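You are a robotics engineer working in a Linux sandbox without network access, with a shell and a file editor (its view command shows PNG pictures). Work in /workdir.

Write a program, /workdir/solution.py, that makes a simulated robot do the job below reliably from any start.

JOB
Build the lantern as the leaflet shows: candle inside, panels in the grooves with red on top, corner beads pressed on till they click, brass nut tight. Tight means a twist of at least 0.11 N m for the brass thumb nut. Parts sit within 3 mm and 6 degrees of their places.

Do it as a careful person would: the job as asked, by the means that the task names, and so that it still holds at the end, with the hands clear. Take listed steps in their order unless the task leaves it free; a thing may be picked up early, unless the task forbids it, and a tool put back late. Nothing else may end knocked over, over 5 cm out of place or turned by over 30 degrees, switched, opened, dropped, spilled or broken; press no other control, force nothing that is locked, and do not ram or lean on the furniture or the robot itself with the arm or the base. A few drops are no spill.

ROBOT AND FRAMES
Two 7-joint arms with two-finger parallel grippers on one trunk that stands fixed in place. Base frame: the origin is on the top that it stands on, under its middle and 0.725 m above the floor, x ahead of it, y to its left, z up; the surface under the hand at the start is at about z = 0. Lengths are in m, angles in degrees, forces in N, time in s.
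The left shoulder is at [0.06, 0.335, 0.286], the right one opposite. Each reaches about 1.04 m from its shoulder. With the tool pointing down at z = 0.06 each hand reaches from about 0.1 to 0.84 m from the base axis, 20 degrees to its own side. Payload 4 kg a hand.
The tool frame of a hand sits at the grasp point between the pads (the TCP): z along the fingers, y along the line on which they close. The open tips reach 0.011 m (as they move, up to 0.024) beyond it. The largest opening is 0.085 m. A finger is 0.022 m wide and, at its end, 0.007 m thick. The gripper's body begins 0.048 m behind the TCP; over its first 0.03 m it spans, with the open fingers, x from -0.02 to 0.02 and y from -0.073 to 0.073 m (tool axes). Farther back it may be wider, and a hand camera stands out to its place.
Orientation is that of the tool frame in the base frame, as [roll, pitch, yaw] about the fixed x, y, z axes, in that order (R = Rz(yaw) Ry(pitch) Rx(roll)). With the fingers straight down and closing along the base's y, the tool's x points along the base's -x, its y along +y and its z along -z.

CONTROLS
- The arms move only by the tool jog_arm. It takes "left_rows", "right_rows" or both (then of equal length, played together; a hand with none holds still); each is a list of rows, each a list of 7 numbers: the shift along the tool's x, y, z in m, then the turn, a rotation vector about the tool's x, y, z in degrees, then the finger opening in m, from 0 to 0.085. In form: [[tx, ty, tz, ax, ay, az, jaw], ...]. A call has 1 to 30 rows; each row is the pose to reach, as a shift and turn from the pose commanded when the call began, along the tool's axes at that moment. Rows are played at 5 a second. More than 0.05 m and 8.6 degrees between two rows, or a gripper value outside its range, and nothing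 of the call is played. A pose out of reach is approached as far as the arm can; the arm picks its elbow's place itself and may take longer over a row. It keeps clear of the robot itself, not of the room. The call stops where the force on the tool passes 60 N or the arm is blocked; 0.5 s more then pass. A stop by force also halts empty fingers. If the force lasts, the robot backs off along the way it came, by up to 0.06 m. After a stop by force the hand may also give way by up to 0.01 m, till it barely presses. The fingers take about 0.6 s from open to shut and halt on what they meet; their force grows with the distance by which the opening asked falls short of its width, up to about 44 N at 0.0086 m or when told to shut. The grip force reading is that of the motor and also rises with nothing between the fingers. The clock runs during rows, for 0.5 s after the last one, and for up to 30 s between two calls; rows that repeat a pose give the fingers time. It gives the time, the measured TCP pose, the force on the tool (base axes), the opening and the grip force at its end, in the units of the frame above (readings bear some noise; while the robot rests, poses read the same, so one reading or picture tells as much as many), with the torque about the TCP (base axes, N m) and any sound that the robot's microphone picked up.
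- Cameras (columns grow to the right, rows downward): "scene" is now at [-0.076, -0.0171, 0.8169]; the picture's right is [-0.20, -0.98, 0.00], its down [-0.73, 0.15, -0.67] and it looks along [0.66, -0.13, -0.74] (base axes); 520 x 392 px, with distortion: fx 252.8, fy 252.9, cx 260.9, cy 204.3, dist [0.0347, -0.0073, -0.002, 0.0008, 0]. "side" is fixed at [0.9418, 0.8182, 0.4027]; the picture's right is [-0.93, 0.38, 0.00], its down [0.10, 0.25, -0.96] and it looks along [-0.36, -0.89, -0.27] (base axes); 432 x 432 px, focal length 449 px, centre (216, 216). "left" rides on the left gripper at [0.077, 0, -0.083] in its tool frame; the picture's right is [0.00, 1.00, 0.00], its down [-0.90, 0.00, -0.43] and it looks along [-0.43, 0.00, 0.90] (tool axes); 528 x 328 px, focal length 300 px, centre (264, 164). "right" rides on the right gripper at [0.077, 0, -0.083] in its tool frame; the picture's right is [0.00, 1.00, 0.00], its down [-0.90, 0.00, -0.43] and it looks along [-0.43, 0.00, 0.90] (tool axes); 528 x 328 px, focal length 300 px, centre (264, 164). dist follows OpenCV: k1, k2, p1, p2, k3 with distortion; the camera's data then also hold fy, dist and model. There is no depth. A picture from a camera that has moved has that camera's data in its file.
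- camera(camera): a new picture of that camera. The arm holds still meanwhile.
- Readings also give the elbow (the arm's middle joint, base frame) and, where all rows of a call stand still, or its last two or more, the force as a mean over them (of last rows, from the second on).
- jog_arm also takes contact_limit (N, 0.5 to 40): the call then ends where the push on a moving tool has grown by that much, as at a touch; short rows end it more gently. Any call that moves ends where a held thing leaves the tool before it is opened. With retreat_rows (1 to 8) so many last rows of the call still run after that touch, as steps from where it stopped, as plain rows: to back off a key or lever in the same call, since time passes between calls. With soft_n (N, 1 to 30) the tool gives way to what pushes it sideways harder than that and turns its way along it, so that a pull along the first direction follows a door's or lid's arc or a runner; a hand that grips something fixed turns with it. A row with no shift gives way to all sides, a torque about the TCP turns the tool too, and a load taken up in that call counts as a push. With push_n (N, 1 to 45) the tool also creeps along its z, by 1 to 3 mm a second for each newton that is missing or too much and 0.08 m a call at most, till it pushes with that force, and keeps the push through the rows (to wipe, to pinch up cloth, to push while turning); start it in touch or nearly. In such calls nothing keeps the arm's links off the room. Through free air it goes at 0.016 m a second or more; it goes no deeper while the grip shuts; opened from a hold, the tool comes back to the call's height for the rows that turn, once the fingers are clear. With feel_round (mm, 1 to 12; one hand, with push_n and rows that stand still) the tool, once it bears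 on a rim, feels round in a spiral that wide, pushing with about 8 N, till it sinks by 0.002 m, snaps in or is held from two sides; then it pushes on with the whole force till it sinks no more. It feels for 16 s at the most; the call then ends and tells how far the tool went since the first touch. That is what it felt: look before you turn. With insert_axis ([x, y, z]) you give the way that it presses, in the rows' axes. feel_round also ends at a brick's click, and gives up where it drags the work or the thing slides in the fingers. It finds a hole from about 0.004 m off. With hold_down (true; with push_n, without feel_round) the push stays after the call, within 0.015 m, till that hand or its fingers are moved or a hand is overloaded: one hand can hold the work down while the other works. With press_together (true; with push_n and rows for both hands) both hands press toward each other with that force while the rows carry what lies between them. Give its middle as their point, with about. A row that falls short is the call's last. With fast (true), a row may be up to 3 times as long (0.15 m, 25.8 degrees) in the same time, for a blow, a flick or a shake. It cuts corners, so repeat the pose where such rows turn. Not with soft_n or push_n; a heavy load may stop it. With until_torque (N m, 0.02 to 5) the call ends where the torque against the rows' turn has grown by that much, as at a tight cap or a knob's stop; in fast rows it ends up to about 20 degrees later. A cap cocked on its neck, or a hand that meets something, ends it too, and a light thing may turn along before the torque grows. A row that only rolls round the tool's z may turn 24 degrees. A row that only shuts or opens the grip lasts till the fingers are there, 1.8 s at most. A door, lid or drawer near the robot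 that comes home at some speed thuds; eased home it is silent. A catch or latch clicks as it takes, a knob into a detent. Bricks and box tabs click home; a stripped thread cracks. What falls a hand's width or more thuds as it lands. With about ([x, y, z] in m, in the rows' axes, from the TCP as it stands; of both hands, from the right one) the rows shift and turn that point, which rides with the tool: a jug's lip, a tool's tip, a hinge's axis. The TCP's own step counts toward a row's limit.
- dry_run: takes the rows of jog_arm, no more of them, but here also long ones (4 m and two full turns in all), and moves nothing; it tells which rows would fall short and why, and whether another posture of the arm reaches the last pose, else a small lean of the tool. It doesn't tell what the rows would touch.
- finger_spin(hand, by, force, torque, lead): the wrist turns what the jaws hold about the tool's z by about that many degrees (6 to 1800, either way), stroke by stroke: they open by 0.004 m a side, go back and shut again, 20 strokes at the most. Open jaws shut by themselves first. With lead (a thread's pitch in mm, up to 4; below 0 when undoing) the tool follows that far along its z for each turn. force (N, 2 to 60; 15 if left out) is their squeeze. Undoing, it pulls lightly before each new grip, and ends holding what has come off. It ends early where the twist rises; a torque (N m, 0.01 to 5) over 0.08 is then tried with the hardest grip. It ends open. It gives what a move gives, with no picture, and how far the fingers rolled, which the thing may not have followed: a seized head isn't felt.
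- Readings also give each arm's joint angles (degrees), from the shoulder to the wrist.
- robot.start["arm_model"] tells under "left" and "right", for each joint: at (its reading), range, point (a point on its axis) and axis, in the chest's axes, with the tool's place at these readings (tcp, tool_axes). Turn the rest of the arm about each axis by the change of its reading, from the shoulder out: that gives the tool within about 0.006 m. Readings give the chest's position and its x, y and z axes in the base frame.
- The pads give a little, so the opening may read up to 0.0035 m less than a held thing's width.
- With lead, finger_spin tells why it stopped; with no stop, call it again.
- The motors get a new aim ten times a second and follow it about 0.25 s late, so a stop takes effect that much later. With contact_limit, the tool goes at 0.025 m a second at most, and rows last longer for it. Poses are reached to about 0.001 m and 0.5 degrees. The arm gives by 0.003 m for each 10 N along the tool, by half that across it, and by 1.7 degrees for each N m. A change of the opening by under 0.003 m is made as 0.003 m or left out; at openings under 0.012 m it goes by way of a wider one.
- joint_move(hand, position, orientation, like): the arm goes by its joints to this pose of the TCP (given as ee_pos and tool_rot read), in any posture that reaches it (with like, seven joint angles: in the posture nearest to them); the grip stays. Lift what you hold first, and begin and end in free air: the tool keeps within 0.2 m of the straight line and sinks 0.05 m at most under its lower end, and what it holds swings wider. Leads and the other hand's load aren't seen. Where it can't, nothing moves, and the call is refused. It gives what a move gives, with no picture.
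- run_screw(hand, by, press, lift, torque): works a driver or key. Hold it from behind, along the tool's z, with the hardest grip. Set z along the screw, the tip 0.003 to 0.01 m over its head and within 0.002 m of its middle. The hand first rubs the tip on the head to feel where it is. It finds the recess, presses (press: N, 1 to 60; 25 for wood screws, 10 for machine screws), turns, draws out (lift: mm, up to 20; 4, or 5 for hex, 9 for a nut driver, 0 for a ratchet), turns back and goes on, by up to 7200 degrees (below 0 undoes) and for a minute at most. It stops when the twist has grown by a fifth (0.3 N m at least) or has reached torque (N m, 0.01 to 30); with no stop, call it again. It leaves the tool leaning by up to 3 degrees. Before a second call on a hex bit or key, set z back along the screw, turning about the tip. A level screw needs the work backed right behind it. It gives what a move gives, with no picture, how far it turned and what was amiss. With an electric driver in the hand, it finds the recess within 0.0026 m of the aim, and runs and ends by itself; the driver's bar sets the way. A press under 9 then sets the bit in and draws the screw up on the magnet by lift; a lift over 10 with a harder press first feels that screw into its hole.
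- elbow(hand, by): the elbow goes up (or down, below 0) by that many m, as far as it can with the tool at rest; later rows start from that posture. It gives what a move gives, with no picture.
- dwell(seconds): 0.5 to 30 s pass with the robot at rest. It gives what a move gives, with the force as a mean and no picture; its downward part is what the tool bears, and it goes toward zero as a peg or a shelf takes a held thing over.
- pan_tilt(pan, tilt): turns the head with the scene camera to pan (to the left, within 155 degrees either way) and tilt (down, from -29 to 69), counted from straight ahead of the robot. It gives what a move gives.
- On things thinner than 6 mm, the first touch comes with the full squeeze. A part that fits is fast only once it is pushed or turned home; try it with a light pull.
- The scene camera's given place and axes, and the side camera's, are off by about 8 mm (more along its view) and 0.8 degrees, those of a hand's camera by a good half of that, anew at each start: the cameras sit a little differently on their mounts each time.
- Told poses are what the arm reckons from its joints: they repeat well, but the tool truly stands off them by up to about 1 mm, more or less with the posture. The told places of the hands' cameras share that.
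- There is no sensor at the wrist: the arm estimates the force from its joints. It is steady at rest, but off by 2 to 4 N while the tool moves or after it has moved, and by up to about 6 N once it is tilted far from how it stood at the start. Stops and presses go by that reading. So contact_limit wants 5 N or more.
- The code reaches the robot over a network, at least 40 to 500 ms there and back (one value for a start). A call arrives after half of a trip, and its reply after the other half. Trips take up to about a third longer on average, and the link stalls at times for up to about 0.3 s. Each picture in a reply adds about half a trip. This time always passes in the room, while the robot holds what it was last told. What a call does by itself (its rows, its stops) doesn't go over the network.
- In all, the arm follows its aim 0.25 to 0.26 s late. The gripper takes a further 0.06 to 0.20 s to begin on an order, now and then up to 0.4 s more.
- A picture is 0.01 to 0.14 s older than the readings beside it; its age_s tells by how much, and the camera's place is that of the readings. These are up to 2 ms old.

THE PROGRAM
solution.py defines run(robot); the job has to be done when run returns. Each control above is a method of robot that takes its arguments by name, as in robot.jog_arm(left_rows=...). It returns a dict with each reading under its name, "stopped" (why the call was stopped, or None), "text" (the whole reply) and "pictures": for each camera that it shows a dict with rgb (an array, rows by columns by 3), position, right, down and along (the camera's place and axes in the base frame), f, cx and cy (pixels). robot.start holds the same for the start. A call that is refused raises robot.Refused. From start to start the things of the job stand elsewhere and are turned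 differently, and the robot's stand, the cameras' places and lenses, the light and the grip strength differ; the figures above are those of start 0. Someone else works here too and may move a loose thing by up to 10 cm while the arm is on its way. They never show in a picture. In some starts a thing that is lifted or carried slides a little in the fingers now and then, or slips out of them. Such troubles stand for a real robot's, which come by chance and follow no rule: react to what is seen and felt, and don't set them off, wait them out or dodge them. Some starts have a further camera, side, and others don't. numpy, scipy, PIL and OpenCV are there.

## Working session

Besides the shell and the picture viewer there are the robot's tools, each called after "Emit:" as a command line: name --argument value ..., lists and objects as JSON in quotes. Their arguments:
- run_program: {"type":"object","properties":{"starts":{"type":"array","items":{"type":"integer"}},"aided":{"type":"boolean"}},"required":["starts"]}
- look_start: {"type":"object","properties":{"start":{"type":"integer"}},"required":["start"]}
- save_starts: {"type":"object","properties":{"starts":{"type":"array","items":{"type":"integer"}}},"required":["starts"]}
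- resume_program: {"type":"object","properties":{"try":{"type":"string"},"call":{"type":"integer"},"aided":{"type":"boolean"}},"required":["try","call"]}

Start 0 reads:
t: 0.0
left_ee_pos: [0.442, 0.1273, 0.3019]
left_tool_rot: [-179.9, 0.1, 180.0]
left_contact_force: [0.0, 0.0, 0.0]
left_wrist_torque: [0.0, 0.0, 0.0]
left_opening: 0.0853
left_grasp_force: 0.0
left_joint angles: [0.7, 22.1, -39.5, 85.4, 14.2, 77.5, 138.8]
left_elbow: [0.2152, 0.335, 0.6768]
right_ee_pos: [0.4726, -0.2685, 0.2869]
right_tool_rot: [180.0, 0.0, 179.9]
right_contact_force: [0.0, 0.0, 0.0]
right_wrist_torque: [0.0, 0.0, 0.0]
right_opening: 0.0853
right_grasp_force: 0.0
right_joint angles: [-37.7, 38.0, -81.0, 89.6, 37.6, 84.7, 135.0]
right_elbow: [0.254, -0.494, 0.6209]
chest position: [0.0, 0.0002, 0.2858]
chest axes: [[1.0, 0.0, 0.0], [0.0, 1.0, 0.0], [0.0, 0.0, 1.0]]
head pan, tilt: [-11.5, 48.0]
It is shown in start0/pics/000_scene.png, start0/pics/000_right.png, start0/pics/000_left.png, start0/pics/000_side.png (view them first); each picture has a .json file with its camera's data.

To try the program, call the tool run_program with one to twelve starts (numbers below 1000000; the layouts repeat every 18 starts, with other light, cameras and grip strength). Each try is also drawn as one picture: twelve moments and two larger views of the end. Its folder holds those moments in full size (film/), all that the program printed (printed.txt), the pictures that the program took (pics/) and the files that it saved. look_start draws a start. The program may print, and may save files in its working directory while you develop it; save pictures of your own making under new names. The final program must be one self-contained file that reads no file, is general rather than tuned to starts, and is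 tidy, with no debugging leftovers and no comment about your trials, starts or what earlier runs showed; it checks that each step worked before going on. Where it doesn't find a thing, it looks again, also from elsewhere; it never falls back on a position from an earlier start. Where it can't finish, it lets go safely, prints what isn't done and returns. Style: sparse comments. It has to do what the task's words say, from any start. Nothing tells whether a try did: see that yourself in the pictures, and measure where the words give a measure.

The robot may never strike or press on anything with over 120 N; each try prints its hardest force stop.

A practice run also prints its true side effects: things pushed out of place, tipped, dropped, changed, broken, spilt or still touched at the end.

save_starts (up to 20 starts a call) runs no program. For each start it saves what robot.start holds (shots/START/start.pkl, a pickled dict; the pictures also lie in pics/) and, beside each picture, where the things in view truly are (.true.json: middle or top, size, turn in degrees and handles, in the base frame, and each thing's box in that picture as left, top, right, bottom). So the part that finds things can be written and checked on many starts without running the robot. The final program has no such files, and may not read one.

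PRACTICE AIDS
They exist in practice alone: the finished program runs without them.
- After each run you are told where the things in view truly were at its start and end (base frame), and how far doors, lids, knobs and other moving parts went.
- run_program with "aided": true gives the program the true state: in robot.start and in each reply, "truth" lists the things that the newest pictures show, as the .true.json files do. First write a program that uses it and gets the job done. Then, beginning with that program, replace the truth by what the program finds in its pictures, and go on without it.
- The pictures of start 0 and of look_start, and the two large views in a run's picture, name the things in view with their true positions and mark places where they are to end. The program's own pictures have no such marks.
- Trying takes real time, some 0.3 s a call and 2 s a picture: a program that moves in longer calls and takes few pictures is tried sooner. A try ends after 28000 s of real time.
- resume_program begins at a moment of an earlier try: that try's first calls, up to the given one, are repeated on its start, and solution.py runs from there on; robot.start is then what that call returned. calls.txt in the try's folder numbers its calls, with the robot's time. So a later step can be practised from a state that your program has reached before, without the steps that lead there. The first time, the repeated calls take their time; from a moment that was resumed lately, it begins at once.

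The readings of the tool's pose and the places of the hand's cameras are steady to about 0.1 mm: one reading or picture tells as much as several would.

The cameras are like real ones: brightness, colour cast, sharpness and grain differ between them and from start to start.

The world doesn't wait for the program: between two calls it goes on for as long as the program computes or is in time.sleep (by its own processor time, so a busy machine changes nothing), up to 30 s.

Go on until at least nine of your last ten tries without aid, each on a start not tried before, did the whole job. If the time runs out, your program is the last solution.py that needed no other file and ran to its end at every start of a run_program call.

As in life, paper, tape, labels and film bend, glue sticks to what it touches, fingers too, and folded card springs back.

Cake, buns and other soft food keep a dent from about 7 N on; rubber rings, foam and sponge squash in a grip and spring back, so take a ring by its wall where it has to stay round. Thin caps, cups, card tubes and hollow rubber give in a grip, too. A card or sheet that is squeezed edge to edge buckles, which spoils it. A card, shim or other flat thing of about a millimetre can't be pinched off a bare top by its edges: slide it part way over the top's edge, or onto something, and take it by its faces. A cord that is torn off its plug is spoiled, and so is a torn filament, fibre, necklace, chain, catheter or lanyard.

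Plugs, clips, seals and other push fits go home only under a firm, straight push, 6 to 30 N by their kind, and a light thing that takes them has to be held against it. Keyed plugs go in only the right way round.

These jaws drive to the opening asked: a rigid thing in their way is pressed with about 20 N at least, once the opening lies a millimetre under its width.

```bash
cd /workdir; ls -laR . | head -50; nproc; free -g; python3 --version; cat start0/pics/*.json
```

```text
.:
total 16
drwxr-xr-x  4 agent agent 4096 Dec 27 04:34 .
drwxr-xr-x 22 root  root  4096 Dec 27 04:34 ..
drwxr-xr-x  2 agent agent 4096 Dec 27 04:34 pics
drwxr-xr-x  3 agent agent 4096 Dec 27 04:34 start0

./pics:
total 8
drwxr-xr-x 2 agent agent 4096 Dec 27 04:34 .
drwxr-xr-x 4 agent agent 4096 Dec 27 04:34 ..

./start0:
total 12
drwxr-xr-x 3 agent agent 4096 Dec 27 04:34 .
drwxr-xr-x 4 agent agent 4096 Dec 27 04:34 ..
drwxr-xr-x 2 agent agent 4096 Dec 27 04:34 pics

./start0/pics:
total 1176
drwxr-xr-x 2 agent agent   4096 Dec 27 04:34 .
drwxr-xr-x 3 agent agent   4096 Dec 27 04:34 ..
-rw-r--r-- 1 agent agent    195 Jan  1  1970 000_left.json
-rw-r--r-- 1 agent agent 225380 Jan  1  1970 000_left.png
-rw-r--r-- 1 agent agent    195 Jan  1  1970 000_right.json
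-rw-r--r-- 1 agent agent 258582 Jan  1  1970 000_right.png
-rw-r--r-- 1 agent agent    275 Jan  1  1970 000_scene.json
-rw-r--r-- 1 agent agent 342327 Jan  1  1970 000_scene.png
-rw-r--r-- 1 agent agent    197 Jan  1  1970 000_side.json
-rw-r--r-- 1 agent agent 343771 Jan  1  1970 000_side.png
2
               total        used        free      shared  buff/cache   available
Mem:               3           0           3           0           0           3
Swap:              0           0           0
Python 3.13.15
{"position": [0.3644, 0.128, 0.3856], "right": [-0.0002, 1.0, -0.0016], "down": [0.9027, 0.0008, 0.4303], "along": [0.4303, -0.0014, -0.9027], "f": 299.5, "cx": 264.0, "cy": 164.0, "age_s": 0.08}{"position": [0.3963, -0.2689, 0.3687], "right": [0.0014, 1.0, 0.0001], "down": [0.903, -0.0013, 0.4298], "along": [0.4298, -0.0005, -0.903], "f": 299.5, "cx": 264.0, "cy": 164.0, "age_s": 0.074}{"position": [-0.076, -0.0171, 0.8169], "right": [-0.1992, -0.98, 0.0], "down": [-0.7283, 0.1481, -0.669], "along": [0.6556, -0.1333, -0.7432], "f": 252.8, "cx": 260.9, "cy": 204.3, "fy": 252.9, "dist": [0.0347, -0.0073, -0.002, 0.0008, 0], "model": "radial", "age_s": 0.079}{"position": [0.9418, 0.8182, 0.4027], "right": [-0.9252, 0.3796, 0.0], "down": [0.1041, 0.2538, -0.9616], "along": [-0.365, -0.8897, -0.2743], "f": 448.9, "cx": 216.0, "cy": 216.0, "age_s": 0.069}
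```

View /workdir/start0/pics/000_scene.png

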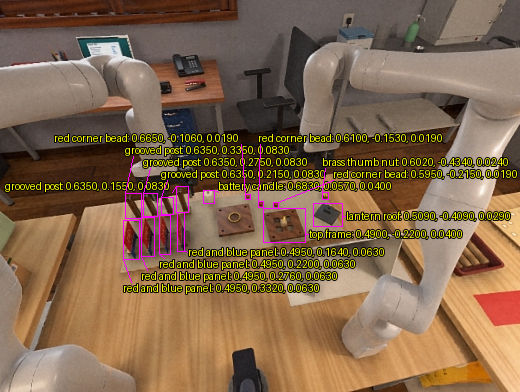

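View /workdir/start0/pics/000_right.png

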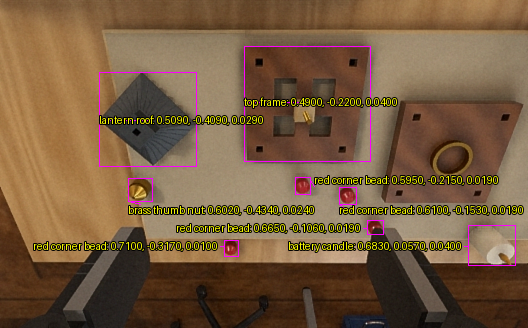

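View /workdir/start0/pics/000_left.png

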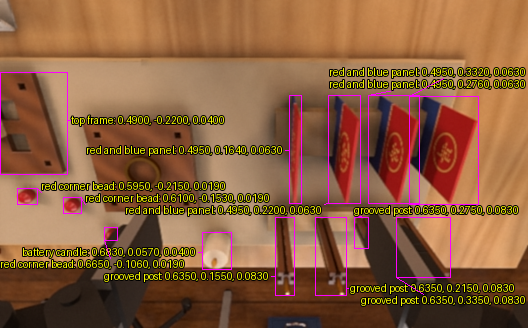

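View /workdir/start0/pics/000_side.png

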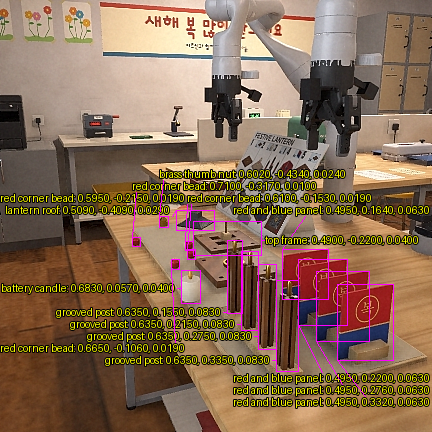

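Emit:
save_starts --starts '[0,1,2,3,4,5,6,7,8,9,10,11,12,13,14,15,16,17]'

```text
shots/0: start.pkl, pics/000_scene.true.json, pics/000_right.true.json, pics/000_left.true.json, pics/000_side.true.json
shots/1: start.pkl, pics/000_scene.true.json, pics/000_right.true.json, pics/000_left.true.json, pics/000_side.true.json
shots/2: start.pkl, pics/000_scene.true.json, pics/000_right.true.json, pics/000_left.true.json, pics/000_side.true.json
shots/3: start.pkl, pics/000_scene.true.json, pics/000_right.true.json, pics/000_left.true.json, pics/000_side.true.json
shots/4: start.pkl, pics/000_scene.true.json, pics/000_right.true.json, pics/000_left.true.json, pics/000_side.true.json
shots/5: start.pkl, pics/000_scene.true.json, pics/000_right.true.json, pics/000_left.true.json, pics/000_side.true.json
shots/6: start.pkl, pics/000_scene.true.json, pics/000_right.true.json, pics/000_left.true.json, pics/000_side.true.json
shots/7: start.pkl, pics/000_scene.true.json, pics/000_right.true.json, pics/000_left.true.json, pics/000_side.true.json
shots/8: start.pkl, pics/000_scene.true.json, pics/000_right.true.json, pics/000_left.true.json, pics/000_side.true.json
shots/9: start.pkl, pics/000_scene.true.json, pics/000_right.true.json, pics/000_left.true.json, pics/000_side.true.json
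shots/10: start.pkl, pics/000_scene.true.json, pics/000_right.true.json, pics/000_left.true.json, pics/000_side.true.json
shots/11: start.pkl, pics/000_scene.true.json, pics/000_right.true.json, pics/000_left.true.json, pics/000_side.true.json
shots/12: start.pkl, pics/000_scene.true.json, pics/000_right.true.json, pics/000_left.true.json, pics/000_side.true.json
shots/13: start.pkl, pics/000_scene.true.json, pics/000_right.true.json, pics/000_left.true.json, pics/000_side.true.json
shots/14: start.pkl, pics/000_scene.true.json, pics/000_right.true.json, pics/000_left.true.json, pics/000_side.true.json
shots/15: start.pkl, pics/000_scene.true.json, pics/000_right.true.json, pics/000_left.true.json, pics/000_side.true.json
shots/16: start.pkl, pics/000_scene.true.json, pics/000_right.true.json, pics/000_left.true.json, pics/000_side.true.json
shots/17: start.pkl, pics/000_scene.true.json, pics/000_right.true.json, pics/000_left.true.json, pics/000_side.true.json
```

Emit:
look_start --start 1

```text
t: 0.0
left_ee_pos: [0.4722, 0.2705, 0.3092]
left_tool_rot: [-179.9, 0.1, -179.9]
left_contact_force: [0.0, 0.0, 0.0]
left_wrist_torque: [0.0, 0.0, 0.0]
left_opening: 0.0853
left_grasp_force: 0.1
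left_joint angles: [-29.6, 23.8, -55.6, 87.0, 19.8, 79.5, 152.6]
left_elbow: [0.1989, 0.418, 0.6728]
right_ee_pos: [0.4347, -0.1495, 0.3175]
right_tool_rot: [-180.0, 0.0, 180.0]
right_contact_force: [0.0, 0.0, 0.0]
right_wrist_torque: [0.0, 0.0, 0.0]
right_opening: 0.0853
right_grasp_force: 0.0
right_joint angles: [-6.5, 20.6, -45.6, 85.9, 14.8, 79.7, 140.0]
right_elbow: [0.2021, -0.353, 0.6809]
chest position: [0.0001, -0.0001, 0.2858]
chest axes: [[1.0, 0.0, 0.0], [0.0, 1.0, 0.0], [0.0, 0.0, 1.0]]
head pan, tilt: [-6.0, 52.4]
pictures: runs/002_start1/pics/000_scene.png, runs/002_start1/pics/000_right.png, runs/002_start1/pics/000_left.png, runs/002_start1/pics/000_side.png
```

```bash
cd /workdir; ls shots/0 shots/0/pics; cat shots/0/pics/000_scene.true.json; echo; python3 -c "
import pickle
s=pickle.load(open('shots/0/start.pkl','rb'))
for k,v in s.items():
    if k!='pictures': print(k, v)
for k,v in s['pictures'].items():
    print(k,{a:(b if a!='rgb' else b.shape) for a,b in v.items()})
"; pip list 2>/dev/null
```

```text
shots/0:
pics
start.pkl

shots/0/pics:
000_left.json
000_left.png
000_left.true.json
000_right.json
000_right.png
000_right.true.json
000_scene.json
000_scene.png
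000_scene.true.json
000_side.json
000_side.png
000_side.true.json
{"time_s": 0.0, "things": [{"name": "battery candle", "centre": [0.683, 0.057, 0.04], "size": [0.038, 0.038, 0.061], "yaw": -102.0, "tilt": 0, "foot_top_z": [0.009, 0.07], "box": [203, 190, 214, 203]}, {"name": "grooved post", "centre": [0.635, 0.155, 0.083], "size": [0.018, 0.018, 0.144], "yaw": 90.0, "tilt": 0, "foot_top_z": [0.011, 0.155], "box": [176, 186, 188, 212]}, {"name": "grooved post", "centre": [0.635, 0.215, 0.083], "size": [0.018, 0.018, 0.144], "yaw": 90.0, "tilt": 0, "foot_top_z": [0.011, 0.155], "box": [161, 197, 173, 214]}, {"name": "grooved post", "centre": [0.635, 0.275, 0.083], "size": [0.018, 0.018, 0.144], "yaw": 90.0, "tilt": 0, "foot_top_z": [0.011, 0.155], "box": [143, 193, 157, 216]}, {"name": "grooved post", "centre": [0.635, 0.335, 0.083], "size": [0.018, 0.018, 0.144], "yaw": 90.0, "tilt": 0, "foot_top_z": [0.011, 0.155], "box": [125, 193, 141, 218]}, {"name": "red and blue panel", "centre": [0.495, 0.164, 0.063], "size": [0.093, 0.003, 0.108], "yaw": 180.0, "tilt": 1, "foot_top_z": [0.009, 0.117], "box": [177, 212, 184, 251]}, {"name": "red and blue panel", "centre": [0.495, 0.22, 0.063], "size": [0.093, 0.003, 0.108], "yaw": 180.0, "tilt": 1, "foot_top_z": [0.009, 0.117], "box": [159, 215, 170, 254]}, {"name": "red and blue panel", "centre": [0.495, 0.276, 0.063], "size": [0.093, 0.003, 0.108], "yaw": 180.0, "tilt": 1, "foot_top_z": [0.009, 0.117], "box": [141, 217, 154, 256]}, {"name": "red and blue panel", "centre": [0.495, 0.332, 0.063], "size": [0.093, 0.003, 0.108], "yaw": 180.0, "tilt": 1, "foot_top_z": [0.009, 0.117], "box": [123, 220, 139, 259]}, {"name": "top frame", "centre": [0.49, -0.22, 0.04], "size": [0.136, 0.136, 0.061], "yaw": 90.0, "tilt": 0, "foot_top_z":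 [0.009, 0.07], "box": [263, 208, 305, 242]}, {"name": "lantern roof", "centre": [0.509, -0.409, 0.029], "size": [0.084, 0.084, 0.04], "yaw": -48.0, "tilt": 0, "foot_top_z": [0.009, 0.049], "box": [313, 203, 342, 226]}, {"name": "red corner bead", "centre": [0.61, -0.153, 0.019], "size": [0.02, 0.02, 0.02], "yaw": 95.0, "tilt": 0, "foot_top_z": [0.009, 0.029], "box": [258, 201, 263, 207]}, {"name": "red corner bead", "centre": [0.595, -0.215, 0.019], "size": [0.02, 0.02, 0.02], "yaw": 176.0, "tilt": 0, "foot_top_z": [0.009, 0.029], "box": [273, 202, 278, 208]}, {"name": "red corner bead", "centre": [0.71, -0.317, 0.01], "size": [0.02, 0.02, 0.02], "yaw": 100.0, "tilt": 0, "foot_top_z": [0.0, 0.02]}, {"name": "red corner bead", "centre": [0.665, -0.106, 0.019], "size": [0.02, 0.02, 0.02], "yaw": 15.0, "tilt": 0, "foot_top_z": [0.009, 0.029], "box": [245, 194, 250, 199]}, {"name": "brass thumb nut", "centre": [0.602, -0.434, 0.024], "size": [0.027, 0.027, 0.029], "yaw": 44.0, "tilt": 0, "foot_top_z": [0.009, 0.038], "box": [322, 192, 328, 199]}]}
stopped None
text t: 0.0
left_ee_pos: [0.442, 0.1273, 0.3019]
left_tool_rot: [-179.9, 0.1, 180.0]
left_contact_force: [0.0, 0.0, 0.0]
left_wrist_torque: [0.0, 0.0, 0.0]
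left_opening: 0.0853
left_grasp_force: 0.0
left_joint angles: [0.7, 22.1, -39.5, 85.4, 14.2, 77.5, 138.8]
left_elbow: [0.2152, 0.335, 0.6768]
right_ee_pos: [0.4726, -0.2685, 0.2869]
right_tool_rot: [180.0, 0.0, 179.9]
right_contact_force: [0.0, 0.0, 0.0]
right_wrist_torque: [0.0, 0.0, 0.0]
right_opening: 0.0853
right_grasp_force: 0.0
right_joint angles: [-37.7, 38.0, -81.0, 89.6, 37.6, 84.7, 135.0]
right_elbow: [0.254, -0.494, 0.6209]
chest position: [0.0, 0.0002, 0.2858]
chest axes: [[1.0, 0.0, 0.0], [0.0, 1.0, 0.0], [0.0, 0.0, 1.0]]
head pan, tilt: [-11.5, 48.0]
t 0.0
left_ee_pos [0.442, 0.1273, 0.3019]
left_tool_rot [-179.9, 0.1, 180.0]
left_contact_force [0.0, 0.0, 0.0]
left_wrist_torque [0.0, 0.0, 0.0]
left_opening 0.0853
left_grasp_force 0.0
left_joint angles [0.7, 22.1, -39.5, 85.4, 14.2, 77.5, 138.8]
left_elbow [0.2152, 0.335, 0.6768]
right_ee_pos [0.4726, -0.2685, 0.2869]
right_tool_rot [180.0, 0.0, 179.9]
right_contact_force [0.0, 0.0, 0.0]
right_wrist_torque [0.0, 0.0, 0.0]
right_opening 0.0853
right_grasp_force 0.0
right_joint angles [-37.7, 38.0, -81.0, 89.6, 37.6, 84.7, 135.0]
right_elbow [0.254, -0.494, 0.6209]
chest position [0.0, 0.0002, 0.2858]
chest axes [[1.0, 0.0, 0.0], [0.0, 1.0, 0.0], [0.0, 0.0, 1.0]]
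head pan, tilt [-11.5, 48.0]
arm_model {'left': {'at': [0.67, 22.1, -39.53, 85.37, 14.18, 77.53, 138.81], 'range': [[-175.0, 175.0], [-126.0, 126.0], [-175.0, 175.0], [2.0, 145.0], [-175.0, 175.0], [-117.0, 117.0], [-175.0, 175.0]], 'point': [[0.06, 0.33, -0.1283], [0.0601, 0.3354, 0.0], [0.1393, 0.3408, 0.195], [0.2146, 0.335, 0.3914], [0.3641, 0.1961, 0.3482], [0.4418, 0.1279, 0.3255], [0.4419, 0.1276, 0.1581]], 'axis': [[0.0, 0.0, -1.0], [0.0116, 0.9999, 0.0], [0.3762, -0.0044, 0.9265], [0.5987, 0.7644, -0.2395], [0.7352, -0.643, -0.2145], [0.6583, 0.7528, -0.0002], [0.0009, -0.0011, -1.0]], 'slides': [False, False, False, False, False, False, False], 'tcp': [0.442, 0.1274, 0.016], 'tool_axes': [[-1.0, -0.0004, -0.0009], [-0.0004, 1.0, -0.0011], [0.0009, -0.0011, -1.0]]}, 'right': {'at': [-37.69, 37.99, -80.96, 89.61, 37.61, 84.72, 135.02], 'range': [[-175.0, 175.0], [-126.0, 126.0], [-175.0, 175.0], [2.0, 145.0], [-175.0, 175.0], [-117.0, 117.0], [-175.0, 175.0]], 'point': [[0.06, -0.33, -0.1283], [0.0567, -0.3343, 0.0], [0.1553, -0.4185, 0.1658], [0.2545, -0.4938, 0.3355], [0.3981, -0.3434, 0.3204], [0.4727, -0.2688, 0.3107], [0.4726, -0.2686, 0.1432]], 'axis': [[0.0, 0.0, 1.0], [0.6114, 0.7913, 0.0], [-0.4871, 0.3763, -0.7881], [-0.5199, 0.6002, 0.6079], [-0.7051, -0.7032, 0.0913], [-0.7061, 0.7081, 0.0001], [-0.0004, -0.0006, 1.0]], 'slides': [False, False, False, False, False, False, False], 'tcp': [0.4727, -0.2685, 0.0012], 'tool_axes': [[-1.0, 0.001, -0.0004], [0.001, 1.0, 0.0006], [0.0004, 0.0006, -1.0]]}}
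scene {'position': array([-0.076 , -0.0171,  0.8169]), 'right': array([-0.1992, -0.98  ,  0.    ]), 'down': array([-0.7283,  0.1481, -0.669 ]), 'along': array([ 0.6556, -0.1333, -0.7432]), 'f': 252.8, 'cx': 260.9, 'cy': 204.3, 'fy': 252.9, 'dist': array([ 0.0347, -0.0073, -0.002 ,  0.0008,  0.    ]), 'model': 'radial', 'age_s': 0.079, 'rgb': (392, 520, 3)}
right {'position': array([ 0.3963, -0.2689,  0.3687]), 'right': array([1.4e-03, 1.0e+00, 1.0e-04]), 'down': array([ 0.903 , -0.0013,  0.4298]), 'along': array([ 4.298e-01, -5.000e-04, -9.030e-01]), 'f': 299.5, 'cx': 264.0, 'cy': 164.0, 'age_s': 0.074, 'rgb': (328, 528, 3)}
left {'position': array([0.3644, 0.128 , 0.3856]), 'right': array([-2.0e-04,  1.0e+00, -1.6e-03]), 'down': array([9.027e-01, 8.000e-04, 4.303e-01]), 'along': array([ 0.4303, -0.0014, -0.9027]), 'f': 299.5, 'cx': 264.0, 'cy': 164.0, 'age_s': 0.08, 'rgb': (328, 528, 3)}
side {'position': array([0.9418, 0.8182, 0.4027]), 'right': array([-0.9252,  0.3796,  0.    ]), 'down': array([ 0.1041,  0.2538, -0.9616]), 'along': array([-0.365 , -0.8897, -0.2743]), 'f': 448.9, 'cx': 216.0, 'cy': 216.0, 'age_s': 0.069, 'rgb': (432, 432, 3)}
```

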